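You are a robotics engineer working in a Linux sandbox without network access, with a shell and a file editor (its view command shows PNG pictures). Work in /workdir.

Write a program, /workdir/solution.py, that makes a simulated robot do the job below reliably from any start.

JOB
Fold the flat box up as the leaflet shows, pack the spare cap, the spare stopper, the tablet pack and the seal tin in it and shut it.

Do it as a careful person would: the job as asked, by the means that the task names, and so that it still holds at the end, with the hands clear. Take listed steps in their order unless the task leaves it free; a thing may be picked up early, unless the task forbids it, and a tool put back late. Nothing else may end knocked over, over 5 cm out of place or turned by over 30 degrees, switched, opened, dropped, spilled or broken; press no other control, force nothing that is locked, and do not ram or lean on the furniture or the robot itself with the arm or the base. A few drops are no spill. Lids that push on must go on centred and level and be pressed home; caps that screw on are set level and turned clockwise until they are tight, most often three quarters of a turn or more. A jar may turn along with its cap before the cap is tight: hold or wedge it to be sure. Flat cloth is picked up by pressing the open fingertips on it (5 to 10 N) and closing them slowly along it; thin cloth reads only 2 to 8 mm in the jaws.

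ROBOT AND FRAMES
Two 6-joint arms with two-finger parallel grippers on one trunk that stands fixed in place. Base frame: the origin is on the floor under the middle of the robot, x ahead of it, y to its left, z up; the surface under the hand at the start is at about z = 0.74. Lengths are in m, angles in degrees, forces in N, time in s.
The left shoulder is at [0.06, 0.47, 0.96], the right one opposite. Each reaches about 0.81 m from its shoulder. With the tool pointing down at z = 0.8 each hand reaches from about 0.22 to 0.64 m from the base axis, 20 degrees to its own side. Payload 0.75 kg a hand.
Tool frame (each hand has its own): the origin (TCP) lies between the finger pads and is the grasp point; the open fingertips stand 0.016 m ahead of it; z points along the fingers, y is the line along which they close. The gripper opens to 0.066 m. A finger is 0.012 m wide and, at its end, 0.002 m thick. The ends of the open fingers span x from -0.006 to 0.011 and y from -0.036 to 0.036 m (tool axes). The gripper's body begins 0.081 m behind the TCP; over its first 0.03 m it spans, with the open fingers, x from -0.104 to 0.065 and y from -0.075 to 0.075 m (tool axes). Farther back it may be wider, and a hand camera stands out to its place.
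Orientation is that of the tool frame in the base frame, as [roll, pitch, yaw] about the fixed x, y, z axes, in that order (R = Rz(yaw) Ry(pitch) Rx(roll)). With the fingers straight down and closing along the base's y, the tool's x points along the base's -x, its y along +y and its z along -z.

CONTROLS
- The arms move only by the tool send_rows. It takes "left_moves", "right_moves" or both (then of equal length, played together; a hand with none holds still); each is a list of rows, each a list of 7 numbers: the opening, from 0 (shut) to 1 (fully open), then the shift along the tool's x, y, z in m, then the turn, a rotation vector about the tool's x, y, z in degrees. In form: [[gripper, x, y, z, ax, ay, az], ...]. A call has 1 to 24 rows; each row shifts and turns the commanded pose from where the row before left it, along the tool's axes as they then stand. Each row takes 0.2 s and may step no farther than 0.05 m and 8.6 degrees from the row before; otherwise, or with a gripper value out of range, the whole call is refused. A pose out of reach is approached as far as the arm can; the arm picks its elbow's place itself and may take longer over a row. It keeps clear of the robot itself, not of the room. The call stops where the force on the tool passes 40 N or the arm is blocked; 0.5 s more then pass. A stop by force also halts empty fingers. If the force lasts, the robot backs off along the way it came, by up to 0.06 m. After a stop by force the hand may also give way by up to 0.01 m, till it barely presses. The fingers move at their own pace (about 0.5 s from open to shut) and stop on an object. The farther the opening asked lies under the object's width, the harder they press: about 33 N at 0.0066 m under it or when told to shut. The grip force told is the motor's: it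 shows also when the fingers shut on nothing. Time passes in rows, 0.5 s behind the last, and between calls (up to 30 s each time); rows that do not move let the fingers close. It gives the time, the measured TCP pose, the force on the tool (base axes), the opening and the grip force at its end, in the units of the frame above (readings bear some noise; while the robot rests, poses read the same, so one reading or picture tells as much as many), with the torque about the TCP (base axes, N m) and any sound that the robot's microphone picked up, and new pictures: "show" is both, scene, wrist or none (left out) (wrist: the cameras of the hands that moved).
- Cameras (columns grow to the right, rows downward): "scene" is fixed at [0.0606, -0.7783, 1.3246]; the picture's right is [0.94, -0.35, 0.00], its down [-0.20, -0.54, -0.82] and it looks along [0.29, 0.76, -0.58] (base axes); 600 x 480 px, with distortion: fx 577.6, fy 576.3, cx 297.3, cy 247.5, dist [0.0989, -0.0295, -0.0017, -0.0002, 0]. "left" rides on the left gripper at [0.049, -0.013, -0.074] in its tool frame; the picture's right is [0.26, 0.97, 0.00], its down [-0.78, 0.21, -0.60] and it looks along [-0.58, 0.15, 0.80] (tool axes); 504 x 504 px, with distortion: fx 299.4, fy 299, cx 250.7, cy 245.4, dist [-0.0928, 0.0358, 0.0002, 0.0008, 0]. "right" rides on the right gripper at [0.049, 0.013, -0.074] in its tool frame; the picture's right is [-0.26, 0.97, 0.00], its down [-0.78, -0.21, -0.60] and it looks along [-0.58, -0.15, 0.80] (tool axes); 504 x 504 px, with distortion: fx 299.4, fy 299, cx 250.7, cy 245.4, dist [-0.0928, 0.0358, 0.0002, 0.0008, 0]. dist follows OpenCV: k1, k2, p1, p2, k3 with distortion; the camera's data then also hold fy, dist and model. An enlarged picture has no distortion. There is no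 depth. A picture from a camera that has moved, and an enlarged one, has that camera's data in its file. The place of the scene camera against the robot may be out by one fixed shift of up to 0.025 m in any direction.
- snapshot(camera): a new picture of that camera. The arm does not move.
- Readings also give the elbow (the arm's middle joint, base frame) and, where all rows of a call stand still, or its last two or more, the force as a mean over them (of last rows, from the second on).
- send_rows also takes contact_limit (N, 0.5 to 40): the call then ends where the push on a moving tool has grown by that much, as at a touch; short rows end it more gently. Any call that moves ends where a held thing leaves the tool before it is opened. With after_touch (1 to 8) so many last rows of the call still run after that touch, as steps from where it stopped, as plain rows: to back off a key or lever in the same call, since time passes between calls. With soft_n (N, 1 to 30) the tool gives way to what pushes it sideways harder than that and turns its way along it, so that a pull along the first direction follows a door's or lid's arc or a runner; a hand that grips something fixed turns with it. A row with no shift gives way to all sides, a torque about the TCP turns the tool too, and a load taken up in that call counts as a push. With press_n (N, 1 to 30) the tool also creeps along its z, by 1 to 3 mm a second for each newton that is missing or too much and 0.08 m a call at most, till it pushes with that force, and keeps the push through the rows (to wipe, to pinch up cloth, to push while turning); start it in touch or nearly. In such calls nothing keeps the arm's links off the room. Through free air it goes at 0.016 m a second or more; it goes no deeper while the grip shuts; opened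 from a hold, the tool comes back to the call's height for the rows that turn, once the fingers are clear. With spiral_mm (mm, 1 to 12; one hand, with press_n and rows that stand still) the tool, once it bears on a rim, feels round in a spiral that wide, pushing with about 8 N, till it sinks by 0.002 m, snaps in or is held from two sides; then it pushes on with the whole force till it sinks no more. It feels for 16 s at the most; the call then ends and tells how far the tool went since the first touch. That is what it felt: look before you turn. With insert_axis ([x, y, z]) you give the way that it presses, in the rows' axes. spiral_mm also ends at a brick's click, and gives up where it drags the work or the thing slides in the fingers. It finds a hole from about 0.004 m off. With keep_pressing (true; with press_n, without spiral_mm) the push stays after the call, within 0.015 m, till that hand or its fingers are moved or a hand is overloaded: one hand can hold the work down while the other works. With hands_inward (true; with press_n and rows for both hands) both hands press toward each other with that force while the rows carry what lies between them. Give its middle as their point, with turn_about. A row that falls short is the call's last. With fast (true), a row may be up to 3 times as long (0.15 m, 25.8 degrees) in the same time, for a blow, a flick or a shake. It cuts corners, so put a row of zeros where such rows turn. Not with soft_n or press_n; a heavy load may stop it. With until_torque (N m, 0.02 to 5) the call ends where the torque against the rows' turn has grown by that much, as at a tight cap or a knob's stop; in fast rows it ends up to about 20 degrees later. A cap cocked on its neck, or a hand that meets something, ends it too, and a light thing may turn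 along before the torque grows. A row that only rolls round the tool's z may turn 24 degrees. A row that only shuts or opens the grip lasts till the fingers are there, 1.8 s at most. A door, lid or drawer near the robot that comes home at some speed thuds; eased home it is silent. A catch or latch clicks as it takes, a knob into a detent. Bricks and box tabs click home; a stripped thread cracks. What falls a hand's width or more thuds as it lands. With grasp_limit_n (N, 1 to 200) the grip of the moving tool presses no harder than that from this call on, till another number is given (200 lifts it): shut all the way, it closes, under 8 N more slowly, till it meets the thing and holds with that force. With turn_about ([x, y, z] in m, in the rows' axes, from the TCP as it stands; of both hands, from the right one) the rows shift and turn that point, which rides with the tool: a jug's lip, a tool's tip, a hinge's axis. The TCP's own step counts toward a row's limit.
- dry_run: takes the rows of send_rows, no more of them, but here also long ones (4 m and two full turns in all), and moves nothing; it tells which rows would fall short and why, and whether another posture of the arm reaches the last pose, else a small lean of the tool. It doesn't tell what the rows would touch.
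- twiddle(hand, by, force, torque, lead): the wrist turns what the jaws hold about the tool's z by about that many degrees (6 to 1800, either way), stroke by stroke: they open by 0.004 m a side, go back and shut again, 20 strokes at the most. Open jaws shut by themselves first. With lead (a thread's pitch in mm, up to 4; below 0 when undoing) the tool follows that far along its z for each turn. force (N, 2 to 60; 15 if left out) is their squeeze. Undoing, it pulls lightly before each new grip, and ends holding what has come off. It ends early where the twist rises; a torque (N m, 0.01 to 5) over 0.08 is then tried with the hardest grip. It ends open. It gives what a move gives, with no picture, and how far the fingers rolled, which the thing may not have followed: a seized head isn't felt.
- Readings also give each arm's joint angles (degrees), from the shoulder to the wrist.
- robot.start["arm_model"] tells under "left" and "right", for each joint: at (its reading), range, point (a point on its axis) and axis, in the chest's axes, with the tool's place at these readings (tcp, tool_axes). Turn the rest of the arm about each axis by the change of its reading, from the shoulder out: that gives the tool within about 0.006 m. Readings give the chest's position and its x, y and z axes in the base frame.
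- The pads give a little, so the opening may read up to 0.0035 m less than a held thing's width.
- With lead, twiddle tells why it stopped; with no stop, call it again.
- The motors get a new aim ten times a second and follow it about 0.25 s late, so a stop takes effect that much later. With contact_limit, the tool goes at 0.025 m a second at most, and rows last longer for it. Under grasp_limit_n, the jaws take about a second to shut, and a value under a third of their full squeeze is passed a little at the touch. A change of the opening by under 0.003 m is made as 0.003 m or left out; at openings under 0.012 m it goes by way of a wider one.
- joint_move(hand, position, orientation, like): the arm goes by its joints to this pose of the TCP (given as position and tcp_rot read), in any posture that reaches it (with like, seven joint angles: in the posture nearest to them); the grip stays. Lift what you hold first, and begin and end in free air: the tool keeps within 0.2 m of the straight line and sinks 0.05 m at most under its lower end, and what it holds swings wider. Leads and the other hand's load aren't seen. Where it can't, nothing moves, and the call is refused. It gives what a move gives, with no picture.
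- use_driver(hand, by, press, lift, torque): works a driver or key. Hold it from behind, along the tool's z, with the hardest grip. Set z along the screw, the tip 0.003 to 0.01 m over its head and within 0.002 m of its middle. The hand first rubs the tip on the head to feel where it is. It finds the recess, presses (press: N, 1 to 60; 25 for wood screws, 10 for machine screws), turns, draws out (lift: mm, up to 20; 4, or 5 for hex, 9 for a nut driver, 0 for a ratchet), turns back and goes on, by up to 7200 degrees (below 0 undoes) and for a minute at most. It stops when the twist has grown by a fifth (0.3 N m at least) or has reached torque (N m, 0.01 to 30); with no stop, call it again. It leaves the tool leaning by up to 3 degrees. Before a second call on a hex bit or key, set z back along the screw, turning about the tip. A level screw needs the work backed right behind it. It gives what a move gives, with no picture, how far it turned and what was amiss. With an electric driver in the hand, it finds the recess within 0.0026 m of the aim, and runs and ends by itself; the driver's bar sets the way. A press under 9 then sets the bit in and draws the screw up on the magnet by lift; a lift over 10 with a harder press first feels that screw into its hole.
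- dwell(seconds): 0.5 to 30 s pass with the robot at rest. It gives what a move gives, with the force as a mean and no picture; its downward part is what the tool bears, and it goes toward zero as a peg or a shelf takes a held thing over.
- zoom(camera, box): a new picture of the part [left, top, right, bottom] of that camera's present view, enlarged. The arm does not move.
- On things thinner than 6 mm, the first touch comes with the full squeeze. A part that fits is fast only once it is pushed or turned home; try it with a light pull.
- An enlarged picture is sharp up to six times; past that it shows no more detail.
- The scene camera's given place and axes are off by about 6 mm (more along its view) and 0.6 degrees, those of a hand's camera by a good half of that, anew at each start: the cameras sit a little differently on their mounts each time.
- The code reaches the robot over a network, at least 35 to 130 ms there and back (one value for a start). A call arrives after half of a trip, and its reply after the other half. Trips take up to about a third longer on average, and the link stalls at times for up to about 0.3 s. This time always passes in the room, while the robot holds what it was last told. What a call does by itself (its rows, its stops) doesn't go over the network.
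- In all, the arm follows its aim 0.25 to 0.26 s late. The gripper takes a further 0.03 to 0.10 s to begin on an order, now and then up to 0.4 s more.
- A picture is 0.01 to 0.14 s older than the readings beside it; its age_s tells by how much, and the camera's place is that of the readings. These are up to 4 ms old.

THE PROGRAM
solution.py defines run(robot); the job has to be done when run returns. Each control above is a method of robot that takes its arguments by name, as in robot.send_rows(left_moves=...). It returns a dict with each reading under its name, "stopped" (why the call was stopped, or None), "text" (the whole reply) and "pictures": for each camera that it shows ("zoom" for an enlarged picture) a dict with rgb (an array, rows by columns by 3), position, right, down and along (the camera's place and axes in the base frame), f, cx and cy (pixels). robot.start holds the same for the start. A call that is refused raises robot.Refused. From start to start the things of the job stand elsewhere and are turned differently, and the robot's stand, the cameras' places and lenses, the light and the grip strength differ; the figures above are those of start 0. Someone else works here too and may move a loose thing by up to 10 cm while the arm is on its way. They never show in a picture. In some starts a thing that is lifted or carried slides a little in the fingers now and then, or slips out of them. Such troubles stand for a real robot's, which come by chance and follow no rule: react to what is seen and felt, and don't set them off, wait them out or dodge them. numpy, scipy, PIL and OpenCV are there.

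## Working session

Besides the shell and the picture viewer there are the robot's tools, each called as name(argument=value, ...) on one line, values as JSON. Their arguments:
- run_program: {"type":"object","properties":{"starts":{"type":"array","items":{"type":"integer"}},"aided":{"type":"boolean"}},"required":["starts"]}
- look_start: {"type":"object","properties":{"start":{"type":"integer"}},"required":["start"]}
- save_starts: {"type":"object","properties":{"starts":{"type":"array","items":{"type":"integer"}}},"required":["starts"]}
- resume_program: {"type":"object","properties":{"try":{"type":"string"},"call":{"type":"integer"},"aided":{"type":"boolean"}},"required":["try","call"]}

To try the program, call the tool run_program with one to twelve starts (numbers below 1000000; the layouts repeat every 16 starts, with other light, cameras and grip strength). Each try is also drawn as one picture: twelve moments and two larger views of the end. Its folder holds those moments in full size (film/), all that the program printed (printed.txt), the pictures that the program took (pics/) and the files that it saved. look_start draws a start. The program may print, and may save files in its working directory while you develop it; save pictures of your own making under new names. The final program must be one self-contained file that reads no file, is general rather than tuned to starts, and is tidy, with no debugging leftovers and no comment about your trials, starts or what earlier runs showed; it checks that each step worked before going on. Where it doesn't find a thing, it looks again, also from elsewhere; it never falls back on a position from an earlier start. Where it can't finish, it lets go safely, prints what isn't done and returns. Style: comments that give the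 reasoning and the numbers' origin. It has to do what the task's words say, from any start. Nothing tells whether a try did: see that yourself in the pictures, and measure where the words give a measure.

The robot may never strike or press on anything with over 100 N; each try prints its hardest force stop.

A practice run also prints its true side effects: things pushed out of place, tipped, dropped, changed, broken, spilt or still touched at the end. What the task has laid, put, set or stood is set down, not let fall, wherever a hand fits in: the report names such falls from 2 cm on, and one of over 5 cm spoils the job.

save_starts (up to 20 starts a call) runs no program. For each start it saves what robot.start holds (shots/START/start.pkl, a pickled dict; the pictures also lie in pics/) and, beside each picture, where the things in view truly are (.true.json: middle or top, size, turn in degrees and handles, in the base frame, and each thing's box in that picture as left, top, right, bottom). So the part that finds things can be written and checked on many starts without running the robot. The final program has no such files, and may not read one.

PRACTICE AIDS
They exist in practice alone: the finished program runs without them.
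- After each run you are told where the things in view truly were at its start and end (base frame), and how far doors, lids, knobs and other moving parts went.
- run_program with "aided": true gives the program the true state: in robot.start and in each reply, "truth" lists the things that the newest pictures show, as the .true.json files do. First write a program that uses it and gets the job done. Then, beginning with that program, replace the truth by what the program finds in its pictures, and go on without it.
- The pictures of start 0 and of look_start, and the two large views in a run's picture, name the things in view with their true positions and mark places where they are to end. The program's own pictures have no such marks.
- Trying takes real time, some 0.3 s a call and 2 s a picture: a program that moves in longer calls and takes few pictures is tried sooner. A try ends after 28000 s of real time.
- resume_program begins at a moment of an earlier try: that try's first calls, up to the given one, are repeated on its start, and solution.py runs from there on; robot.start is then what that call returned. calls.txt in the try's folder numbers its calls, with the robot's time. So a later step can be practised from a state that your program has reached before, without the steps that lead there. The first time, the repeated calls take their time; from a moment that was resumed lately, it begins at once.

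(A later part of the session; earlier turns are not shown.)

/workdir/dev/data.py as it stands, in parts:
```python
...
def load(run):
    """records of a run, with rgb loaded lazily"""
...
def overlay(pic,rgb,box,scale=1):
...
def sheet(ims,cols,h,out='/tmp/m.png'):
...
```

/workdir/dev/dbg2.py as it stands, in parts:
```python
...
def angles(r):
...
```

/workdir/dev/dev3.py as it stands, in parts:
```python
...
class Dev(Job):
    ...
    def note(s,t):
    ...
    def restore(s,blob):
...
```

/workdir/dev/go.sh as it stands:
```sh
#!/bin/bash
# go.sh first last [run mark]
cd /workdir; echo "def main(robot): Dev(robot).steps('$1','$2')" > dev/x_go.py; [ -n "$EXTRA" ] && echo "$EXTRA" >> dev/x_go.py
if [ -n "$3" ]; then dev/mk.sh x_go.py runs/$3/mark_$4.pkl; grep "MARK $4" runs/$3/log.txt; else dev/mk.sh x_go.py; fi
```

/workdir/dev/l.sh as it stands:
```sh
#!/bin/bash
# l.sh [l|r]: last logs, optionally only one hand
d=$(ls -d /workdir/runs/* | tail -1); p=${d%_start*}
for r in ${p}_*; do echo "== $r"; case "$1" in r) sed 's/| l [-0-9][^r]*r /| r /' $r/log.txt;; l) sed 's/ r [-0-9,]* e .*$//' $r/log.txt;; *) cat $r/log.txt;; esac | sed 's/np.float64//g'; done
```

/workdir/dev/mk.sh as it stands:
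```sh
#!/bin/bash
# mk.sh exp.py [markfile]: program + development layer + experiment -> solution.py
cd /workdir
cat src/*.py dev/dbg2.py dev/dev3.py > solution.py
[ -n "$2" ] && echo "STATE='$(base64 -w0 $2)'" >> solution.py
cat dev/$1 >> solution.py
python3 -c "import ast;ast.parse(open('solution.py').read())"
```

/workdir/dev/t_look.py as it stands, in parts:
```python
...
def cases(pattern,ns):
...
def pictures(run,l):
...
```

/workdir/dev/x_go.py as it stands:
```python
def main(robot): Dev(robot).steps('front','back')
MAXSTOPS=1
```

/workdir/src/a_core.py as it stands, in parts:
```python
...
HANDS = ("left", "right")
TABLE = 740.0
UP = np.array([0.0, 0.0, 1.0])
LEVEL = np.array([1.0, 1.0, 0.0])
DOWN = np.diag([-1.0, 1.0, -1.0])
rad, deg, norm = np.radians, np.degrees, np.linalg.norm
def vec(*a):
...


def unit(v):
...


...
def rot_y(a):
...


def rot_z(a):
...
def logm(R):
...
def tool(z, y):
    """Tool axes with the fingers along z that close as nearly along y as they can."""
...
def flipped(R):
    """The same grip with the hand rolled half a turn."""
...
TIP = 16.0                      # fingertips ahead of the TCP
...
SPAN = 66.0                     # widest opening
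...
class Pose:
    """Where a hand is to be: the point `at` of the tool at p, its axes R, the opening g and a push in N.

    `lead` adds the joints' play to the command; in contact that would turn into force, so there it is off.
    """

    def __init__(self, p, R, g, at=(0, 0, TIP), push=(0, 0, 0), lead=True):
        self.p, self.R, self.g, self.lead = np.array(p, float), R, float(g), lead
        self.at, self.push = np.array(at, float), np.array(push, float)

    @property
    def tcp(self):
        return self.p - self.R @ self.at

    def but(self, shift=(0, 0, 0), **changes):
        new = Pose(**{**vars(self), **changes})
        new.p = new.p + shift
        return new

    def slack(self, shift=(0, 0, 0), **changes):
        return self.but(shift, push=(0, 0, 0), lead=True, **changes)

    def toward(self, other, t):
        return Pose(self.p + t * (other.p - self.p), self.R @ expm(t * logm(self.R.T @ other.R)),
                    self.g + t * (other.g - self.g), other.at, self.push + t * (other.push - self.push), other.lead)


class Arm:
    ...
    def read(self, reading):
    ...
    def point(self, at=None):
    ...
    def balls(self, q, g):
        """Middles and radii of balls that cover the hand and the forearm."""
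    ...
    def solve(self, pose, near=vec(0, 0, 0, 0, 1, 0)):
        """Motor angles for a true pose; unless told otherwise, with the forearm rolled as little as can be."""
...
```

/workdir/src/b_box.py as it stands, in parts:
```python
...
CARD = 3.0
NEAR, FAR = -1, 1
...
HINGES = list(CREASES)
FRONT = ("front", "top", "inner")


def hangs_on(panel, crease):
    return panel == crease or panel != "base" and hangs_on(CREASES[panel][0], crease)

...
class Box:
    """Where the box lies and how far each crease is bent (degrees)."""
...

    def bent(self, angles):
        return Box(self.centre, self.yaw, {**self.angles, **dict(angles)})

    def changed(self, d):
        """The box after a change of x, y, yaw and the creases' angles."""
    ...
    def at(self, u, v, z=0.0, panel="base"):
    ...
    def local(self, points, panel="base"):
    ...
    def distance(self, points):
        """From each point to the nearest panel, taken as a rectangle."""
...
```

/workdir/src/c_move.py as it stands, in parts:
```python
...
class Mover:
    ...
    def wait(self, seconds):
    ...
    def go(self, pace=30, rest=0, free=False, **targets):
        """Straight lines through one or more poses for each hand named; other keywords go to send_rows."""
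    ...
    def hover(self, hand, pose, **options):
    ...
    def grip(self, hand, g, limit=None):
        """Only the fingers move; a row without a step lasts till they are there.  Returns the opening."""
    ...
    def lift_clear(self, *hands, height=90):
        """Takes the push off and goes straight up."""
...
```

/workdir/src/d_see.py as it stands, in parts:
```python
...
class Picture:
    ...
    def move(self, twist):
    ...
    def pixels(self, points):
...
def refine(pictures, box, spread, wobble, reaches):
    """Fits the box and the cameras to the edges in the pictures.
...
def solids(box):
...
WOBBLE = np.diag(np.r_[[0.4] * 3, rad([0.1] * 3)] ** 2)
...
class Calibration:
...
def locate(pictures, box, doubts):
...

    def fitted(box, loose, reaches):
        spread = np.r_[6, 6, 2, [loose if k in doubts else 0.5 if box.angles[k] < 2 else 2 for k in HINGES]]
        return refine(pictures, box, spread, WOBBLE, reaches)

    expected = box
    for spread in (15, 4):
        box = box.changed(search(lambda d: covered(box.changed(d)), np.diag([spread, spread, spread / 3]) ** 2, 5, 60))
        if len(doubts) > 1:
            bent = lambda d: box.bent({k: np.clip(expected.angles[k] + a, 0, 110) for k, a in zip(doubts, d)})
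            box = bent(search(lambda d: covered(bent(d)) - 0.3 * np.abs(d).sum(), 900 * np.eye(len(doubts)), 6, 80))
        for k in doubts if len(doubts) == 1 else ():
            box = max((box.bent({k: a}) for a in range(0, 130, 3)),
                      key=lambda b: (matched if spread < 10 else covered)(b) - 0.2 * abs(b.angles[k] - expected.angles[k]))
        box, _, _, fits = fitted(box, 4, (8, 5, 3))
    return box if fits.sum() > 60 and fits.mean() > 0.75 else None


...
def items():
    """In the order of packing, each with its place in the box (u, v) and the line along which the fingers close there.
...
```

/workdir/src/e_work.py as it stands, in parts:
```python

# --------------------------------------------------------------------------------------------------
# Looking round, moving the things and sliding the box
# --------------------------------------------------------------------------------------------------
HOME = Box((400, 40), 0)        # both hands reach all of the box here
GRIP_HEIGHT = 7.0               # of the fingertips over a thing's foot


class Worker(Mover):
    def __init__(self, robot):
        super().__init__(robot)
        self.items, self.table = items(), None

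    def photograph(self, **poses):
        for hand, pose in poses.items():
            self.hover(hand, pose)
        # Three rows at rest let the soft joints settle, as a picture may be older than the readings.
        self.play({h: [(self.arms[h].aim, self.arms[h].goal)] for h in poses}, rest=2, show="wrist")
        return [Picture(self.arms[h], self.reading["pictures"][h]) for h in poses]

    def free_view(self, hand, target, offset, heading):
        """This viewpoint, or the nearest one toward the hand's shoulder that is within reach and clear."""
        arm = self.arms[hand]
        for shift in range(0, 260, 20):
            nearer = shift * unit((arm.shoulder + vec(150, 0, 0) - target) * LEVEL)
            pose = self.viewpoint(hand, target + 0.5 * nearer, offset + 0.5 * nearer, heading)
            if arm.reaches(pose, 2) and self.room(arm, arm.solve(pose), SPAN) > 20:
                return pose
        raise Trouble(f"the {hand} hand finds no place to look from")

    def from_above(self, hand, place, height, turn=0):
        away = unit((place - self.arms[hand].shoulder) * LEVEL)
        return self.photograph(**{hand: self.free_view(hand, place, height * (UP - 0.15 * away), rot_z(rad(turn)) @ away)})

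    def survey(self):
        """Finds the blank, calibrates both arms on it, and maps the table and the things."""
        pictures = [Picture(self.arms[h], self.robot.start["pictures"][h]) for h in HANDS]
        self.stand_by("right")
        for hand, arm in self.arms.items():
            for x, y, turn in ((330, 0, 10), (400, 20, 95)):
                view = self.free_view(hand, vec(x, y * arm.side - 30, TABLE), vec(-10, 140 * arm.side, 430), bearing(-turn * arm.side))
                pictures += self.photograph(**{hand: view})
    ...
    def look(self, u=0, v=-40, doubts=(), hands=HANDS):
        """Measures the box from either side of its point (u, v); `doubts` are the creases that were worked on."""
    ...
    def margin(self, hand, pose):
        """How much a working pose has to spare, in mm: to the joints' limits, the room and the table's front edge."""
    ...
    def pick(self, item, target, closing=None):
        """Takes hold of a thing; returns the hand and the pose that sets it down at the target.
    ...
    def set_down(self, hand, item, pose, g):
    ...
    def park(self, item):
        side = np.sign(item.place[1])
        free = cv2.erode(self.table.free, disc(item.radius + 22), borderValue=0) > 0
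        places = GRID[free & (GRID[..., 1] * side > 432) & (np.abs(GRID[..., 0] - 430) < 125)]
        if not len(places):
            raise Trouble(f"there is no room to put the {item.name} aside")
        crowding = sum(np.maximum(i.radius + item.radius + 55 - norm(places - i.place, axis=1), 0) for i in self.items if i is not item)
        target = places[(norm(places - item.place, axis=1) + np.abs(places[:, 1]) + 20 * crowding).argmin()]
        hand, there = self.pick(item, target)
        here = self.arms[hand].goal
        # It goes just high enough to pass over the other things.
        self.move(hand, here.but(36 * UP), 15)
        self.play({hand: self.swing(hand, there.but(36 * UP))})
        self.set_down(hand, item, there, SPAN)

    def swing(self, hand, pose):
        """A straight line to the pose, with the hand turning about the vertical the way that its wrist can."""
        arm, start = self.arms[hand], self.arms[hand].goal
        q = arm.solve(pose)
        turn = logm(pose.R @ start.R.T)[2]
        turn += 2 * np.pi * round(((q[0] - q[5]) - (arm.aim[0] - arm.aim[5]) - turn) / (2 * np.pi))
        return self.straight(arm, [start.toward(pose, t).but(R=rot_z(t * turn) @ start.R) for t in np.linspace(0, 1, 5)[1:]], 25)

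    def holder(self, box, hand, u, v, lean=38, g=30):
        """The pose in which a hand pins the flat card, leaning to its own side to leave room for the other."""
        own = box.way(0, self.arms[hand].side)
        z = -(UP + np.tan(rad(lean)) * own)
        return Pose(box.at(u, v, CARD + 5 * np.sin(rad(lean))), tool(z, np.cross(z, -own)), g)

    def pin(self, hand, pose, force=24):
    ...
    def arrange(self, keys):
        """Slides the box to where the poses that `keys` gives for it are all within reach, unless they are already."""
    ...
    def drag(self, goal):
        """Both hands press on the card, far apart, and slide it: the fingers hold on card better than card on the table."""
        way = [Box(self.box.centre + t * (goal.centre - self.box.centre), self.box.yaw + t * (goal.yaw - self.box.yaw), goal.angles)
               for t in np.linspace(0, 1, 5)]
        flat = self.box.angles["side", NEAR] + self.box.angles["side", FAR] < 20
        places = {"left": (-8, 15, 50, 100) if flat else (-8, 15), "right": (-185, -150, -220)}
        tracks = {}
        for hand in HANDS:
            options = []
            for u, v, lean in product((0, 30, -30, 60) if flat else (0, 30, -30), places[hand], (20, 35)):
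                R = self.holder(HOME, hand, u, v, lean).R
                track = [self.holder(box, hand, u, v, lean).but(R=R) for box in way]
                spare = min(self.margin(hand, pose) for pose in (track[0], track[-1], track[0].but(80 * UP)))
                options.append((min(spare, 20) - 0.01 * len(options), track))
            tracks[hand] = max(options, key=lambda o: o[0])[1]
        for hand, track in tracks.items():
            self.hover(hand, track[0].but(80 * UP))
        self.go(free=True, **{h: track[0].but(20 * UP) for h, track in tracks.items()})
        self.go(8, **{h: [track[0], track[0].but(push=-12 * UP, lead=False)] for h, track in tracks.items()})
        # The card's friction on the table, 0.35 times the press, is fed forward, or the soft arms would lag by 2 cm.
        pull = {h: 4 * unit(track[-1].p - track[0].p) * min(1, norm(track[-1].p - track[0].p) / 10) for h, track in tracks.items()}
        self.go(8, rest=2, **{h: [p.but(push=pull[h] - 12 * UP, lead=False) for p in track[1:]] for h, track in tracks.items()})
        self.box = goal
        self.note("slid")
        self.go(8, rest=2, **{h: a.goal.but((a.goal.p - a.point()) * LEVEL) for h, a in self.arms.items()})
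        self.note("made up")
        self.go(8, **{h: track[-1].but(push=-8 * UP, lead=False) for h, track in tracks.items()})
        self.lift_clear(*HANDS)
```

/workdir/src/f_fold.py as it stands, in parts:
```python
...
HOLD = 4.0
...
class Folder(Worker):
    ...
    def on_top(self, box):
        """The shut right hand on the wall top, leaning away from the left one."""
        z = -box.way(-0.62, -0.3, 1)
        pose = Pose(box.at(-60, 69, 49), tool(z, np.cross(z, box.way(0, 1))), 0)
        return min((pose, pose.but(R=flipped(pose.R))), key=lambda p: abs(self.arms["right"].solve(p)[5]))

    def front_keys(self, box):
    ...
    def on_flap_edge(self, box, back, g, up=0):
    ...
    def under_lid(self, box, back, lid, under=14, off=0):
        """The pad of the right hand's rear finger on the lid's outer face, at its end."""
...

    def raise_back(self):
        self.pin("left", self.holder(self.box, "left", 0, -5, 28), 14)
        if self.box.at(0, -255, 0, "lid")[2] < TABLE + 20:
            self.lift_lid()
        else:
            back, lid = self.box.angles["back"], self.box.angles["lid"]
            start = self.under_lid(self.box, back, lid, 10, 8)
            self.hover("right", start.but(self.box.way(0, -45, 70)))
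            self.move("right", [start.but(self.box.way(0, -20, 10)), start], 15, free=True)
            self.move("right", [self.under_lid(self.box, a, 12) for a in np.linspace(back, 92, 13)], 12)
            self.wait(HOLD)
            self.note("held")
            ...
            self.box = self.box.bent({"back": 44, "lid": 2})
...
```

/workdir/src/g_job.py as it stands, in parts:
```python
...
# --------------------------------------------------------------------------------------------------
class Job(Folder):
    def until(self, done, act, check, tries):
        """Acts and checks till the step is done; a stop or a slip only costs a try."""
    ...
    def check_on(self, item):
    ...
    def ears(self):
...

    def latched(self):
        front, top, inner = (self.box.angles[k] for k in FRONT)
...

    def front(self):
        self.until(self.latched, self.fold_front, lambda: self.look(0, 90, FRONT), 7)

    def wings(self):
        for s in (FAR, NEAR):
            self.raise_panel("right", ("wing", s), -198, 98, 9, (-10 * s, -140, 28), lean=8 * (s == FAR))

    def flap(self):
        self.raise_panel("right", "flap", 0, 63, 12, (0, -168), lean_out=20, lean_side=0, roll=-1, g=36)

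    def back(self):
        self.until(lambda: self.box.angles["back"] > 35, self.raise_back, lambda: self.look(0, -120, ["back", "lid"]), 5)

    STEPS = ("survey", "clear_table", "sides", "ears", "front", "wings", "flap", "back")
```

```bash
cd /workdir; dev/l.sh
```

```text
== /workdir/runs/053_start4
== front
325 ('squeezed', (-2.6), 0, array([ 2.8, -0.2]), 12.6) | sideN=71 frontEN=88 backEN=89 sideF=70 frontEF=85 backEF=86 | d 0,1 1 | l -1,112,2 e -1,2,-0 F -3,4,26 w58
328 ('peak', 5.8) | top=11 inner=26 | d 2,-11 1 | l 1,104,1 e 1,-3,-2 F -7,17,26 w43
333 LOOK [413.4  25.9] 4.2 front=2(-0) top=0 inner=6(8)
337 clamped | top=0 inner=8 sideN=92 | d -3,-2 0 | r -95,-14,5 e -8,-2,0 F -10,-13,25 w2
340 under |  | d -3,-1 0 | l 46,166,2 e 8,8,1 F -6,9,10 w36 r -94,-14,5 e -7,-2,0 F -6,-7,25 w2
343 rolled | front=90 top=68 inner=33 frontEN=90 sideF=88 frontEF=111 | d -2,-1 0 | l 36,36,44 e -2,1,-2 F -7,7,10 w36 r -93,-13,5 e -6,-1,0 F -7,-7,24 w2
347 LOOK [410.9  27.5] 4.3 front=52(50) top=38(36) inner=9(15) sideN=73(92) frontEN=87(90)
350 hooked | inner=69 sideF=87 frontEF=93 | d 1,-2 0 | l 38,44,25 e 0,6,-5 F -7,5,7 w45 r -90,-14,5 e -5,-1,0 F -3,-1,23 w2
351 (89, 92, 45) | front=88 top=76 inner=78 frontEF=89 | d 1,-2 1 | l 38,52,19 e 0,7,-2 F -7,7,5 w37 r -90,-14,5 e -5,-1,-0 F -0,2,20 w2
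352 (90, 92, 60) | inner=81 | d 1,-1 1 | l 38,53,17 e -0,3,1 F 1,-4,7 w30 r -90,-14,5 e -5,-1,-0 F -1,2,21 w2
353 pinched | top=72 inner=99 | d 1,0 1 | l 37,70,12 e -1,-1,-5 F 9,-9,0 w14 r -90,-14,5 e -5,-0,-0 F 0,1,23 w2
359 pressed | front=90 top=71 inner=110 sideN=88 | d 0,1 1 | l 37,73,12 e -1,2,-5 F 1,-2,1 w8 r -60,68,48 e -0,-1,-1 F 5,11,23 w0
   SOUND 360 heard click, click
360 opened | top=83 inner=96 sideF=89 | d 0,1 1 | l 37,73,12 e -1,2,-5 F 6,-6,-5 w31 r -60,67,47 e -0,-2,-2 F 3,4,22 w0
365 LOOK [412.   29.6] 4.9 front=90 top=82 inner=95 frontEF=84(90)
MARK front 365
== wings
365 ('arrange', -14, 25, array([393.,  45.]), 0) |  | d -1,-1 0 | 
372 slid |  | d 1,-4 3 | l -1,-8,4 e -1,0,-0 F 9,-9,11 w29 r 6,-189,4 e 6,-4,-0 F 11,1,10 w30
373 made up |  | d 1,-3 3 | l -1,-7,4 e -2,1,-0 F 5,-4,12 w29 r 3,-188,5 e 9,-7,-0 F 13,1,10 w30
378 LOOK [393.   41.4] 3.4 frontEF=85(90)
384 ('squeezed', (-2.6), 0, array([3.6, 0.6]), 11.1) |  | d 1,-1 -0 | r 69,-200,3 e 2,-2,-0 F 6,2,28 w58
386 ('peak', 14.9) | wingF=31 | d 1,-1 -0 | r 64,-200,4 e -1,-2,-0 F 14,5,28 w55
391 LOOK [387.9  41. ] 2.9 front=84(89) frontEF=85(90) wingF=12
397 edge | wingF=15 | d 0,-0 0 | l -12,-141,5 e -2,-1,-1 F -3,-4,22 w32 r 120,-198,4 e -2,0,-1 F 19,6,-5 w65
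400 held | wingF=172 | d 0,-0 0 | l -12,-141,5 e -2,-1,-1 F 3,-6,22 w32 r 61,-197,8 e -2,1,-2 F 1,-1,10 w64
406 LOOK [387.6  41.4] 3.0 front=85(89) frontEF=85(90) wingF=100
406 ('arrange', 10, 25, array([439.,  99.]), 1) | wingF=101 | d -0,-1 0 | 
411 slid |  | d -6,-9 1 | l -0,-9,4 e -0,-1,-1 F -4,-3,11 w30 r 3,-192,4 e 3,-7,-1 F -8,-8,10 w29
412 made up |  | d -5,-8 1 | l 1,-8,4 e 0,-1,-1 F -4,-3,12 w30 r 5,-190,4 e 8,-12,-1 F -8,-10,11 w29
417 LOOK [433.8  90.1] 2.3 frontEF=85(90)
423 ('squeezed', (-2.3), 0, array([2.9, 0.2]), 13.2) |  | d -1,1 0 | r -68,-201,3 e -1,-3,0 F -0,-1,26 w59
425 ('peak', 15.9) | wingN=30 | d -1,1 0 | r -62,-200,3 e 1,-2,0 F -16,-8,28 w56
430 LOOK [437.3  94.7] 3.1 front=85(89) wingN=13 frontEF=85(90)
437 edge | wingN=10 | d -0,0 0 | l 9,-139,5 e -1,1,-1 F 5,1,23 w30 r -121,-198,6 e 1,-0,0 F -12,-4,5 w66
440 held | wingN=168 | d -1,0 1 | l 9,-138,5 e -1,2,-1 F 1,-1,24 w30 r -61,-197,10 e 2,1,0 F -4,-3,6 w66
447 LOOK [435.9  95.6] 3.5 front=85(89) wingN=106(98) frontEF=85(90)
MARK wings 447
== flap
453 ('squeezed', (-2.6), 0, array([ 2.8, -0.2]), 13.5) | wingN=98 | d -0,-2 -0 | r -1,-237,2 e -1,-2,-0 F -7,-5,25 w59
455 ('peak', 15.8) | flap=30 | d -0,-2 -0 | r -1,-231,3 e -1,0,-0 F -11,-16,27 w57
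460 LOOK [438.  103.1] 3.2 front=78(89) flap=7(12) backEN=85(89) wingN=106(98) frontEF=85(90)
466 edge | flap=12 | d -1,-2 1 | l 0,-167,5 e 0,1,-1 F 1,3,21 w29 r -0,-289,3 e -0,2,-0 F -6,-9,4 w37
468 held | flap=117 | d -1,-2 1 | l 0,-167,5 e 0,1,-1 F 0,2,23 w29 r 0,-244,28 e 0,5,0 F -5,-6,2 w36
474 LOOK [437.6 103.6] 3.1 front=74(89) flap=69 wingN=107(98) frontEF=85(90)
MARK flap 474
== back
481 ('trouble', 'the right arm does not reach [ 449. -106.  872.]') | flap=76 | d -1,-2 1 | l 0,-5,5 e 0,0,-0 F 2,-1,12 w29 r 2,-262,22 e 2,1,0 F -5,-3,3 w2
488 LOOK [434.5 101.5] 3.9 back=2 lid=0 flap=70(67) wingN=105(98) frontEF=85(90)
494 ('trouble', 'the right arm does not reach [ 449. -113.  866.]') | flap=78 | d 1,0 0 | l -2,-3,5 e -2,2,-0 F -5,5,18 w29 r 1,-259,22 e 1,4,-0 F -5,-3,3 w2
501 LOOK [436.1 101.6] 3.8 back=2 lid=0 flap=72(67) wingN=104(98) frontEF=85(90)
507 ('trouble', 'the right arm does not reach [ 451. -112.  866.]') |  | d 1,0 0 | l -1,-4,5 e -1,1,-1 F 2,-2,14 w29 r -0,-258,23 e -0,4,0 F -2,-1,4 w2
514 LOOK [433.8 101. ] 4.1 back=1 lid=0 flap=71(67) wingN=104(98) frontEF=85(90)
520 ('trouble', 'the right arm does not reach [ 449. -113.  866.]') |  | d 1,1 0 | l -2,-4,5 e -2,1,-1 F 0,-0,15 w30 r -0,-259,22 e -0,3,-0 F -6,-1,1 w2
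527 LOOK [433.9  99.6] 4.4 back=2 lid=0 flap=72(67) wingN=104(98) frontEF=85(90)
533 ('trouble', 'the right arm does not reach [ 450. -114.  866.]') |  | d 1,0 -0 | l -1,-3,5 e -1,2,-1 F -1,1,14 w30 r 0,-258,22 e 0,4,-0 F -9,-4,2 w2
540 LOOK [432.5  98.7] 4.8 back=1 lid=0 wingN=103(98) frontEF=85(90)
Traceback (most recent call last):
  File "solution.py", line 1591, in run
    try: main(robot)
         ~~~~^^^^^^^
  File "solution.py", line 1647, in main
    def main(robot): Dev(robot).steps('front','back')
                     ~~~~~~~~~~~~~~~~^^^^^^^^^^^^^^^^
  File "solution.py", line 1645, in steps
    log('==',name); getattr(s,name)(); s.mark(name)
                    ~~~~~~~~~~~~~~~^^
  File "solution.py", line 1547, in back
    self.until(lambda: self.box.angles["back"] > 35, self.raise_back, lambda: self.look(0, -120, ["back", "lid"]), 5)
    ~~~~~~~~~~^^^^^^^^^^^^^^^^^^^^^^^^^^^^^^^^^^^^^^^^^^^^^^^^^^^^^^^^^^^^^^^^^^^^^^^^^^^^^^^^^^^^^^^^^^^^^^^^^^^^^^^
  File "solution.py", line 1496, in until
    raise Trouble("it did not work in several tries")
<run_path>.Trouble: it did not work in several tries
```

```bash
cd /workdir/dev; cat > t_over.py <<'E'
"""t_over.py run n: TRUE box drawn over the look's pictures, enlarged"""
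from t_look import *
ims=[]
for run,l,_ in cases(sys.argv[1],[int(x) for x in sys.argv[2:]]):
    T=Box(*l['true'])
    P=pictures(run,l); T=refine(P,T,np.r_[3,3,1,np.zeros(14)],WOBBLE,(4,3))[0]
    for p in P:
        u=p.pixels(np.vstack(solids(T))).clip(0,503); a,b=(u.min(0)*3-20).clip(0).astype(int),(u.max(0)*3+20).astype(int)
        ims.append(overlay(p,p.rgb,T,3)[a[1]:b[1],a[0]:b[0]])
sheet(ims,2,760)
E
python3 t_over.py 053_start4 474
```

```text
(no output)
```

View /tmp/m.png

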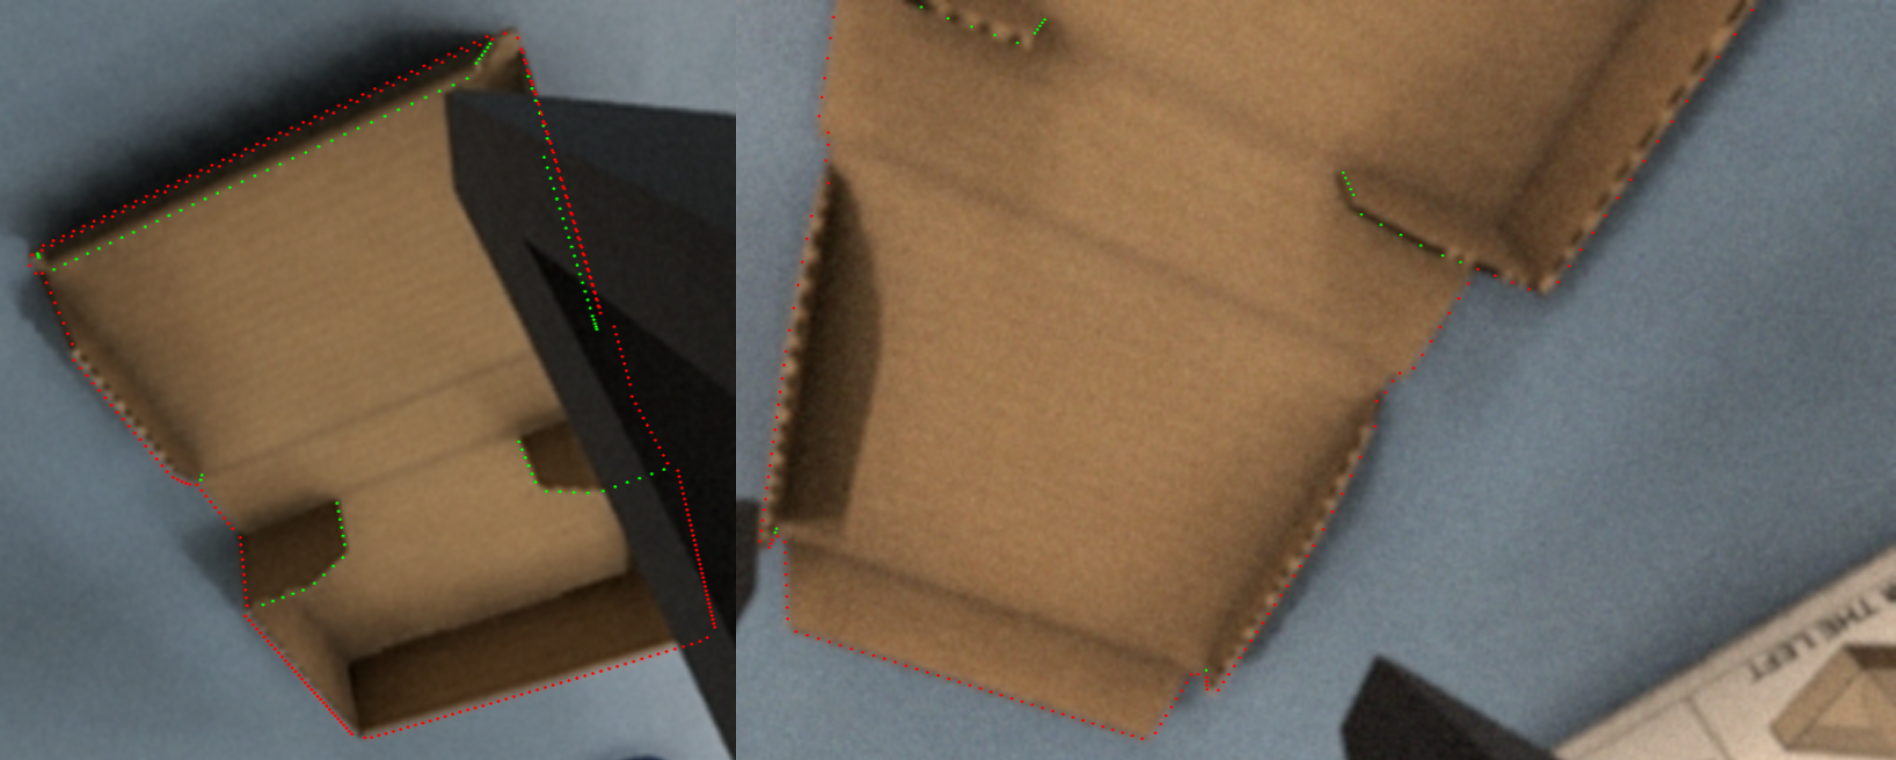

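```bash
cd /workdir; python3 - <<'E'
p='src/b_box.py'; s=open(p).read()
s=s.replace('''FRONT = ("front", "top", "inner")
''','''FRONT = ("front", "top", "inner")
TRAY = list(product(("side", "front ear", "back ear"), (NEAR, FAR)))
# With the tabs in their slots the front wall stands so, and holds the sides upright by their ears.
LATCHED = {"front": 89.3, "top": 83, "inner": 96, **dict.fromkeys(TRAY[:4], 89)}
''')
s=s.replace('''    def bent(self, angles):''','''    @property
    def latched(self):
        return self.angles["front"] > 80 and self.angles["top"] + self.angles["inner"] > 155

    def bent(self, angles):''')
open(p,'w').write(s)

p='src/d_see.py'; s=open(p).read()
s=s.replace('''    def fitted(box, loose, reaches):
        spread = np.r_[6, 6, 2, [loose if k in doubts else 0.5 if box.angles[k] < 2 else 2 for k in HINGES]]
        return refine(pictures, box, spread, WOBBLE, reaches)

    expected = box
''','''    # Sides and ears sag a little while others are worked on, till the front wall locks them.
    expected = box
    loose = np.r_[6, 6, 2, [4 if k in doubts else 2 * (k in TRAY and box.angles[k] > 2 and not box.latched) for k in HINGES]]
''')
s=s.replace("box, _, _, fits = fitted(box, 4, (8, 5, 3))","box, _, _, fits = refine(pictures, box, loose, WOBBLE, (8, 5, 3))")
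open(p,'w').write(s)

p='src/e_work.py'; s=open(p).read()
s=s.replace('''        self.box = goal
        self.note("slid")
        self.go(8, rest=2, **{h: a.goal.but((a.goal.p - a.point()) * LEVEL) for h, a in self.arms.items()})
        self.note("made up")
        self.go(8, **{h: track[-1].but(push=-8 * UP, lead=False) for h, track in tracks.items()})
''','''        self.box = goal
        self.note("slid")
        self.go(8, **{h: track[-1].but(push=-8 * UP, lead=False) for h, track in tracks.items()})
''')
s=s.replace('''        way = [Box(self.box.centre + t * (goal.centre - self.box.centre), self.box.yaw + t * (goal.yaw - self.box.yaw), goal.angles)
               for t in np.linspace(0, 1, 5)]
''','''        # The soft arms and the fingers' slip leave the box about 7 mm short, so they aim past the goal.
        shift = goal.centre - self.box.centre
        shift = shift + min(7, 0.3 * norm(shift)) * unit(shift)
        way = [self.box.changed(t * vec(*shift[:2], goal.yaw - self.box.yaw)) for t in np.linspace(0, 1, 5)]
''')
a=s.index("        # It goes just high enough"); b=s.index("    def holder(")
s=s[:a]+'''        # It goes just high enough to pass over the other things.
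        self.carry(hand, [here.p + 36 * UP, there.p + 36 * UP], there)
        self.set_down(hand, item, there, SPAN)

    def carry(self, hand, points, pose):
        """Straight lines through the points; after the first the hand turns to the pose's axes, about the vertical and
        the way round that its wrist can."""
        arm, start = self.arms[hand], self.arms[hand].goal
        q, turn = arm.solve(pose), logm(pose.R @ start.R.T)[2]
        turn += 2 * np.pi * round(((q[0] - q[5]) - (arm.aim[0] - arm.aim[5]) - turn) / (2 * np.pi))
        places = list(np.linspace(points[0], points[1], 5)) + points[2:]
        self.move(hand, start.but(p=places[0]), 15)
        self.move(hand, [start.but(p=p, R=rot_z(min(i / 4, 1) * turn) @ start.R) for i, p in enumerate(places)], 25)

    def either(self, hand, pose):
        """The pose, or the same with the hand rolled half a turn, whichever twists the wrist less."""
        return min((pose, pose.but(R=flipped(pose.R))), key=lambda p: abs(self.arms[hand].solve(p)[5]))

'''+s[b:]
open(p,'w').write(s)

p='src/f_fold.py'; s=open(p).read()
s=s.replace('''        pose = Pose(box.at(-60, 69, 49), tool(z, np.cross(z, box.way(0, 1))), 0)
        return min((pose, pose.but(R=flipped(pose.R))), key=lambda p: abs(self.arms["right"].solve(p)[5]))
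''','''        return self.either("right", Pose(box.at(-60, 69, 49), tool(z, np.cross(z, box.way(0, 1))), 0))
''')
s=s.replace('''    def raise_back(self):
        self.pin("left", self.holder(self.box, "left", 0, -5, 28), 14)
''','''    def back_keys(self, box):
        right = [self.on_flap_edge(box, 0, 30), self.on_flap_edge(box, 0, 30, 70), self.on_flap_edge(box, 40, 0),
                 self.under_lid(box, 11, 1, 10, 8), self.under_lid(box, 92, 12)]
        return [("right", p) for p in right] + [("left", self.holder(box, "left", 0, -5, 28))]

    def raise_back(self):
        self.pin("left", self.holder(self.box, "left", 0, -5, 28), 14)
''')
open(p,'w').write(s)

open('src/f_shut.py','w').write('''

# --------------------------------------------------------------------------------------------------
# Packing and shutting.  The lid has no catch: it stays shut by the friction of its flap, which
# springs against the front wall.  So the flap is left short of square and is pushed in by a finger.
# --------------------------------------------------------------------------------------------------
class Packer(Folder):
    def way_in(self, box, item, behind):
        """Where the fingertips pass on their way to a thing's place; from behind, they have to get over the raised lid."""
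        u, v = item.spot
        return [box.at(u, -270, 185), box.at(u, -140, 185)] * behind + [box.at(u, v, 70)]

    def pack(self, item):
        hand, there = self.pick(item, self.box.at(*item.spot, CARD), self.box.yaw + item.closing)
        here = self.arms[hand].goal.p
        way = self.way_in(self.box, item, self.box.local(here)[1] < -90)
        self.carry(hand, [here * LEVEL + (TABLE + 62) * UP] + way, there)
        self.set_down(hand, item, there, item.width + 8)

    def on_front(self, box, g):
        """The left fingers either side of the front wall, leaning out of the lid's way."""
        return Pose(box.at(-43, 70.8, 33), tool(-box.way(-1, 0, 1), box.way(0, 1)), g)

    def over_lid(self, box, back, lid, reach=None, push=0):
        """The open right hand's front fingertip on the lid, `reach` from its crease; without a reach, so that the
        other one stands behind the back wall."""
        box = box.bent({"back": back, "lid": lid})
        on_lid = lambda s: box.local(box.at(0, -117 - s, 0, "lid"))
        if reach is None:
            rear = vec(0, -77, 37)
            tip = min(map(on_lid, np.arange(55, 72, 0.25)), key=lambda p: abs(norm(p - rear) - SPAN - 2))
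            lean = deg(np.arctan2(*(tip - rear)[:0:-1]))
        else:
            # While the lid leans back, its end bears on the finger's outer face, which slopes by 22.6 degrees.
            lean = np.interp(back + lid, (60, 152), (50, 34))
            face = vec(0, -np.sin(rad(lean - 22.6)), np.cos(rad(lean - 22.6)))
            tip = on_lid(reach) if 90 - back - lid < lean - 22.6 else on_lid(138) - (138 - reach) * face
        R = tool(-box.way(0, -np.tan(rad(lean)), 1), box.way(0, 1))
        return Pose(box.at(*tip), R, SPAN, (0, SPAN / 2 + 2, TIP), box.way(0, push))

    def on_flap(self, box, lid, flap, push=0, off=0):
        """The shut left hand on the flap's outer face, lying so flat that it passes over the front wall."""
        box = box.bent({"back": 90, "lid": lid, "flap": flap})
        R = tool(-box.way(0, np.tan(rad(55)), 1), box.way(0, -1))
        return self.either("left", Pose(box.at(0, -254.9 - 21, -off, "flap"), R, 0, push=box.way(0, -push)))

    def on_seam(self, box, up=0, push=0):
        """The left fingertips across the seam between lid and front wall, which stops them when the lid is flush."""
        z = -box.way(0, 0.2, 1)
        return self.either("left", Pose(box.at(0, 61, 46 + up), tool(z, box.way(0, 1)), 14, push=-push * UP, lead=push == 0))

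    def last_keys(self, box):
        """The box cannot be slid once the lid is up, so all that follows has to be within reach from one place."""
        right = [self.over_lid(box, *a) for a in ((44, 2, 122), (91, 36, 122), (90, 64), (90, 80))]
        left = [self.on_front(box, 30), self.on_flap(box, 62, 62, off=45), self.on_flap(box, 79, 105), self.on_seam(box)]
        keys = [("right", p) for p in right] + [("left", p) for p in left]
        for item in self.items:
            hand, R = HANDS[int(item.place[1] < 0)], rot_z(rad(box.yaw + item.closing + 90)) @ DOWN
            keys += [(hand, self.either(hand, Pose(p, R, item.width))) for p in self.way_in(box, item, hand == "right")]
        return keys + self.back_keys(box)

    def lower_lid(self):
        """While the left hand holds the tray, the right one tips the lid over till the wings enter."""
        back, lid = self.box.angles["back"], self.box.angles["lid"]
        over, hold = lambda *a: self.over_lid(self.box, *a), self.on_front(self.box, 30)
        self.hover("left", hold.but(80 * UP))
        self.move("left", hold, 12, free=True)
        self.grip("left", 0, 25)
        self.move("left", hold.but(g=0, push=-8 * UP, lead=False), 5)
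        self.note("holding")
        self.hover("right", over(back, lid, 122).but(self.box.way(0, -70, 40)))
        self.move("right", over(back, lid, 122).but(self.box.way(0, -15)), 15, free=True)
        self.move("right", [over(a, max(lid, 10), 122) for a in np.linspace(back, 90, 7)], 15)
        self.note("up")
        self.move("right", [over(91, a, 122) for a in np.linspace(max(lid, 10), 44, 4)], 12)
        self.note("44")
        self.move("left", hold.but(g=0), 50)
        self.grip("left", 18)
        self.move("left", [hold.but(self.box.way(*w), g=18) for w in ((0, 2, 21), (0, 60, 26), (0, 130, 60))], 15)
        self.note("left off")
        self.move("right", [over(90, *a) for a in ((48, 100), (54, 80), (58, 68))], 6)
        self.note("58")
        self.box = self.box.bent({"back": 88, "lid": 58})
        self.look(0, 60, ["back", "lid"], ["left"])
        self.move("right", over(90, 64), 4, rest=2)
        self.note("64")

    def tuck_flap(self):
        """The left hand pushes the flap past square and takes it down behind the front wall; the right one backs the
        box up.  Both arms yield by about 3 mm a newton, so the left is steered by its distance from the right."""
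        left, right, flap, trim = self.arms["left"], self.arms["right"], self.box.angles["flap"], np.zeros(3)
        self.hover("left", self.on_flap(self.box, 62, flap, off=45))
        self.move("left", self.on_flap(self.box, 62, flap, off=6), 10, free=True)
        self.note("near")
        for lid, bend, push in ((63, flap + 12, 3), (63, 88, 6), (65, 102, 7), (70, 105, 7), (75, 104, 7), (79, 101, 7)):
            pose, stop = self.on_flap(self.box, lid, bend, push), self.over_lid(self.box, 90, lid, None, 0.8 * push)
            for _ in range(4):
                self.go(4, left=pose.but(trim), right=stop)
                yielded = (right.point() - stop.p) @ self.box.way(0, 1)
                missing = pose.p + self.box.way(0, yielded) - left.point()
                trim = np.clip(trim + 0.7 * missing, -25, 25)
                self.note((lid, bend, round(yielded, 1), missing))
                if norm(missing) < 2:
                    break
        self.go(6, left=self.on_flap(self.box, 79, 90, off=15), right=self.over_lid(self.box, 90, 80))
        self.note("in")
        self.box = self.box.bent({"back": 88, "lid": 80})
        self.move("left", left.goal.but(self.box.way(0, 30, 40)))
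        self.move("right", right.goal.but(self.box.way(0, -15, 50)), 8)
        self.note("off")

    def press_lid(self):
        self.hover("left", self.on_seam(self.box, 70))
        self.move("left", self.on_seam(self.box, 35), free=True)
        self.move("left", [self.on_seam(self.box, *a) for a in ((25,), (10, 4), (0, 8), (0, 16))], 4)
        self.wait(HOLD)
        self.note("pressed")
        self.lift_clear("left")
        self.box = self.box.bent({"back": 88, "lid": 92})
''')

p='src/g_job.py'; s=open(p).read()
s=s.replace("class Job(Folder)","class Job(Packer)")
a=s.index("    def latched(self)"); b=s.index("    def wings(")
s=s[:a]+'''    def front(self):
        self.until(lambda: self.box.latched, self.fold_front, lambda: self.look(0, 90, FRONT), 7)
        self.box = self.box.bent(LATCHED)

'''+s[b:]
s=s.replace('"flap", 0, 63, 12,','"flap", 0, 58, 12,')
a=s.index("    def back(self)")
s=s[:a]+'''    def back(self):
        self.arrange(self.last_keys)
        self.until(lambda: self.box.angles["back"] > 35, self.raise_back, lambda: self.look(0, -120, ["back", "lid"]), 5)

    def packed(self, item):
        return norm((item.place - self.box.at(*item.spot)) * LEVEL) < 9

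    def fill(self):
        for item in self.items:
            self.until(lambda: self.packed(item), lambda: self.pack(item), lambda: self.check_on(item), 5)
        self.look(0, -40, ["back", "lid"])

    def lower(self):
        self.lower_lid()

    def shut(self):
        self.tuck_flap()
        self.look(0, 0, ["back", "lid"])
        self.press_lid()
        self.wait(10)
        self.look(0, 0, ["back", "lid"])
        self.note("end")

    STEPS = ("survey", "clear_table", "sides", "ears", "front", "wings", "flap", "back", "fill", "lower", "shut")
'''
open(p,'w').write(s)
E
cat > dev/t_keys.py <<'E'
"""margins of the last keys over box places"""
from data import *
st=pickle.load(open('/workdir/shots/4/start.pkl','rb'))
class R: start=st
j=Dev(R()); j.restore(open('/workdir/runs/053_start4/mark_flap.pkl','rb').read())
for a in j.arms.values(): a.errors=a.errors*0
A=j.box.bent(LATCHED).bent({'flap':62}).angles
for y in (-20,10,40,70):
    print(y,[ (lambda M:f"{M.min():.0f}@{M.argmin()}")(np.array([j.margin(h,p) for h,p in j.last_keys(Box((x,y),0,A))])) for x in (340,370,400,430,460)])
b=Box((400,10),0,A)
for i,(h,p) in enumerate(j.last_keys(b)): print(i,h,b.local(p.p),deg(j.arms[h].solve(p)).round(),round(j.margin(h,p)))
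arm=j.arms['left']; q=arm.solve(j.on_front(b,10)); P,r=arm.balls(q,10)
for lid in (30,36,44,48,52):
    B=b.bent({'back':91,'lid':lid}); k=P[:,2]>TABLE+62; print(lid,(B.distance(P)-r)[k].min().round())
E
dev/go.sh back shut; cd dev; python3 t_keys.py
```

```text
-20 ['-16@4', '14@4', '2@15', '-33@15', '-34@15']
10 ['-16@4', '14@4', '14@13', '-33@13', '-34@13']
40 ['-16@4', '1@13', '-33@13', '-34@13', '-35@13']
70 ['-33@13', '-34@13', '-35@13', '-35@13', '-36@13']
0 right [   0.  -194.5  115.3] [ 16.  24. 119.  74.  50. -42.] 79
1 right [  0.   -1.1 142.7] [43. 32. 89. 45. 40. 13.] 69
2 right [  0.  -19.3  72.8] [43. 38. 90. 41. 36. 13.] 61
3 right [  0.  -12.1  56.9] [47. 42. 78. 15. 48. 38.] 84
4 left [-43.   70.8  33. ] [ -69.   37.  104.   70.   45. -124.] 44
5 left [  0.   91.1 135.9] [-29.  24. 110. -80.  47.  31.] 81
6 left [ 0.  61.3 49.7] [-33.  39. 106. -92.  43.  45.] 75
7 left [ 0. 61. 46.] [-46.  40.  81. -10.  51. -40.] 89
8 right [ -38. -270.  185.] [ 35.   6. 106.   0.  68.  35.] 100
9 right [ -38. -140.  185.] [48. 22. 83.  0. 75. 48.] 91
10 right [-38. -29.  70.] [56. 47. 62.  0. 71. 56.] 59
11 right [  40. -270.  185.] [ 29.  18.  89.   0.  73. -61.] 101
12 right [  40. -140.  185.] [ 42.  33.  64.   0.  83. -48.] 63
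13 right [ 40. -28.  70.] [ 50.  62.  32.   0.  86. -40.] 14
14 left [-36.  26.  70.] [-55.  44.  67.   0.  69.  35.] 67
15 left [36. 28. 70.] [-49.  55.  46.   0.  79.  41.] 36
16 right [   0.  -265.3   21. ] [ 23.  27. 116.  33.  35.  -4.] 57
17 right [   0.  -298.1   82.8] [ 18.  16. 117.  27.  44.  -1.] 76
18 right [   0.  -207.6  138. ] [ 46.  33.  78. -15.  87.  49.] 83
19 right [   0.  -246.7   21.4] [ 19.  28. 118.  67.  41. -36.] 70
20 right [  0.  -44.1 165.1] [43. 27. 84. 40. 47. 21.] 81
21 left [ 0.  -5.   5.3] [ -47.   47.   81.  -34.   35. -112.] 59
30 2.0
36 2.0
44 2.0
48 -1.0
52 -4.0
```

```bash
cd /workdir; python3 - <<'E'
p='src/f_shut.py'; s=open(p).read()
s=s.replace('''            keys += [(hand, self.either(hand, Pose(p, R, item.width))) for p in self.way_in(box, item, hand == "right")]
''','''            leaning = [self.either(hand, Pose(box.at(*item.spot, 70), R @ rot_y(rad(a)), item.width)) for a in (-15, 15)]
            keys.append((hand, max(leaning, key=lambda p: self.margin(hand, p))))
''')
open(p,'w').write(s)
E
EXTRA="MAXSTOPS=1
_r=Dev.restore
def restore(s,b): _r(s,b); s.box=s.box.bent(LATCHED).bent({('wing',NEAR):98})
Dev.restore=restore" dev/go.sh back shut 053_start4 flap
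```

```text
MARK flap 474
```

resume_program(try="053_start4", call=155, aided=true)

```text
start 4: the program ran to its end; ended at 299 s after 0 calls; force stops 1, the hardest at 46 N; side effects: none; picture: runs/054_start4/film.png
truly, at the start (base frame, m): flat box middle [0.441, 0.005, 0.741], turned -173.0 degrees; spare cap middle [0.39, 0.353, 0.752], turned 129.0 degrees; flat box inside top [0.442, 0.003, 0.743], turned -173.0 degrees; spare stopper middle [0.501, 0.221, 0.753], turned 144.0 degrees; tablet pack middle [0.339, -0.312, 0.75], turned -94.0 degrees; seal tin middle [0.435, -0.375, 0.749], turned -31.0 degrees; flat box wall top middle [0.426, 0.125, 0.741], turned to -0.0 degrees (shut 90.0, open 0.0); flat box inner wall middle [0.423, 0.149, 0.741], turned to 0.0 degrees (shut 90.0, open 0.0); flat box front wall middle [0.429, 0.1, 0.741], turned to -0.0 degrees (shut 90.0, open 0.0); flat box right front ear middle [0.317, 0.088, 0.741], turned to -0.0 degrees (shut 90.0, open 0.0); flat box right back ear middle [0.341, -0.103, 0.741], turned to 0.0 degrees (shut 90.0, open 0.0); flat box left front ear middle [0.541, 0.116, 0.741], turned to -0.0 degrees (shut 90.0, open 0.0); flat box right side middle [0.329, -0.009, 0.741], turned to 0.0 degrees (shut 90.0, open 0.0); flat box right lid wing middle [0.363, -0.195, 0.741], turned to 0.0 degrees (shut 90.0, open 0.0); flat box back wall middle [0.453, -0.09, 0.741], turned to -0.0 degrees (shut 90.0, open 0.0); flat box left side middle [0.554, 0.019, 0.741], turned to 0.0 degrees (shut 90.0, open 0.0)
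truly, at the end (base frame, m): flat box middle [0.39, 0.046, 0.742], turned -176.0 degrees; spare cap middle [0.388, 0.436, 0.752], turned 144.0 degrees; flat box inside top [0.39, 0.044, 0.743], turned -176.0 degrees; spare stopper middle [0.498, 0.437, 0.753], turned 173.0 degrees; tablet pack middle [0.312, -0.434, 0.75], turned -180.0 degrees; seal tin middle [0.434, -0.434, 0.749], turned -46.0 degrees; flat box left side middle [0.503, 0.053, 0.742], turned to 0.0 degrees (shut 90.0, open 0.0); flat box left front ear middle [0.497, 0.151, 0.742], turned to 0.0 degrees (shut 90.0, open 0.0); flat box front wall middle [0.384, 0.142, 0.742], turned to 0.0 degrees (shut 90.0, open 0.0); flat box left back ear middle [0.509, -0.042, 0.742], turned to 0.1 degrees (shut 90.0, open 0.0); flat box wall top middle [0.383, 0.167, 0.742], turned to -0.0 degrees (shut 90.0, open 0.0); flat box inner wall middle [0.381, 0.191, 0.742], turned to -0.0 degrees (shut 90.0, open 0.0); flat box back wall middle [0.396, -0.049, 0.742], turned to -0.0 degrees (shut 90.0, open 0.0); flat box lid middle [0.402, -0.14, 0.741], turned to -0.0 degrees (shut 90.0, open 0.0); flat box right side middle [0.277, 0.039, 0.742], turned to 0.0 degrees (shut 90.0, open 0.0); flat box right back ear middle [0.283, -0.056, 0.742], turned to 0.0 degrees (shut 90.0, open 0.0)
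truly, parts that move: flat box wall top turns from 90 (shut) to 0 (open) degrees: -0 at the start, -0 to -0 on the way, -0 at the end; flat box inner wall turns from 90 (shut) to 0 (open) degrees: 0 at the start, 0 to 0 on the way, -0 at the end; flat box front wall turns from 90 (shut) to 0 (open) degrees: -0 at the start, -0 to -0 on the way, 0 at the end; flat box right front ear turns from 90 (shut) to 0 (open) degrees: -0 at the start, -0 to -0 on the way, 0 at the end; flat box right back ear turns from 90 (shut) to 0 (open) degrees: 0 at the start, 0 to 0 on the way, 0 at the end; flat box left front ear turns from 90 (shut) to 0 (open) degrees: -0 at the start, -0 to -0 on the way, 0 at the end; flat box right side turns from 90 (shut) to 0 (open) degrees: 0 at the start, 0 to 0 on the way, 0 at the end; flat box right lid wing turns from 90 (shut) to 0 (open) degrees: 0 at the start, 0 to 0 on the way, 0 at the end
```

```bash
cd /workdir; wc -l runs/053_start4/calls.txt
```

```text
540 runs/053_start4/calls.txt
```

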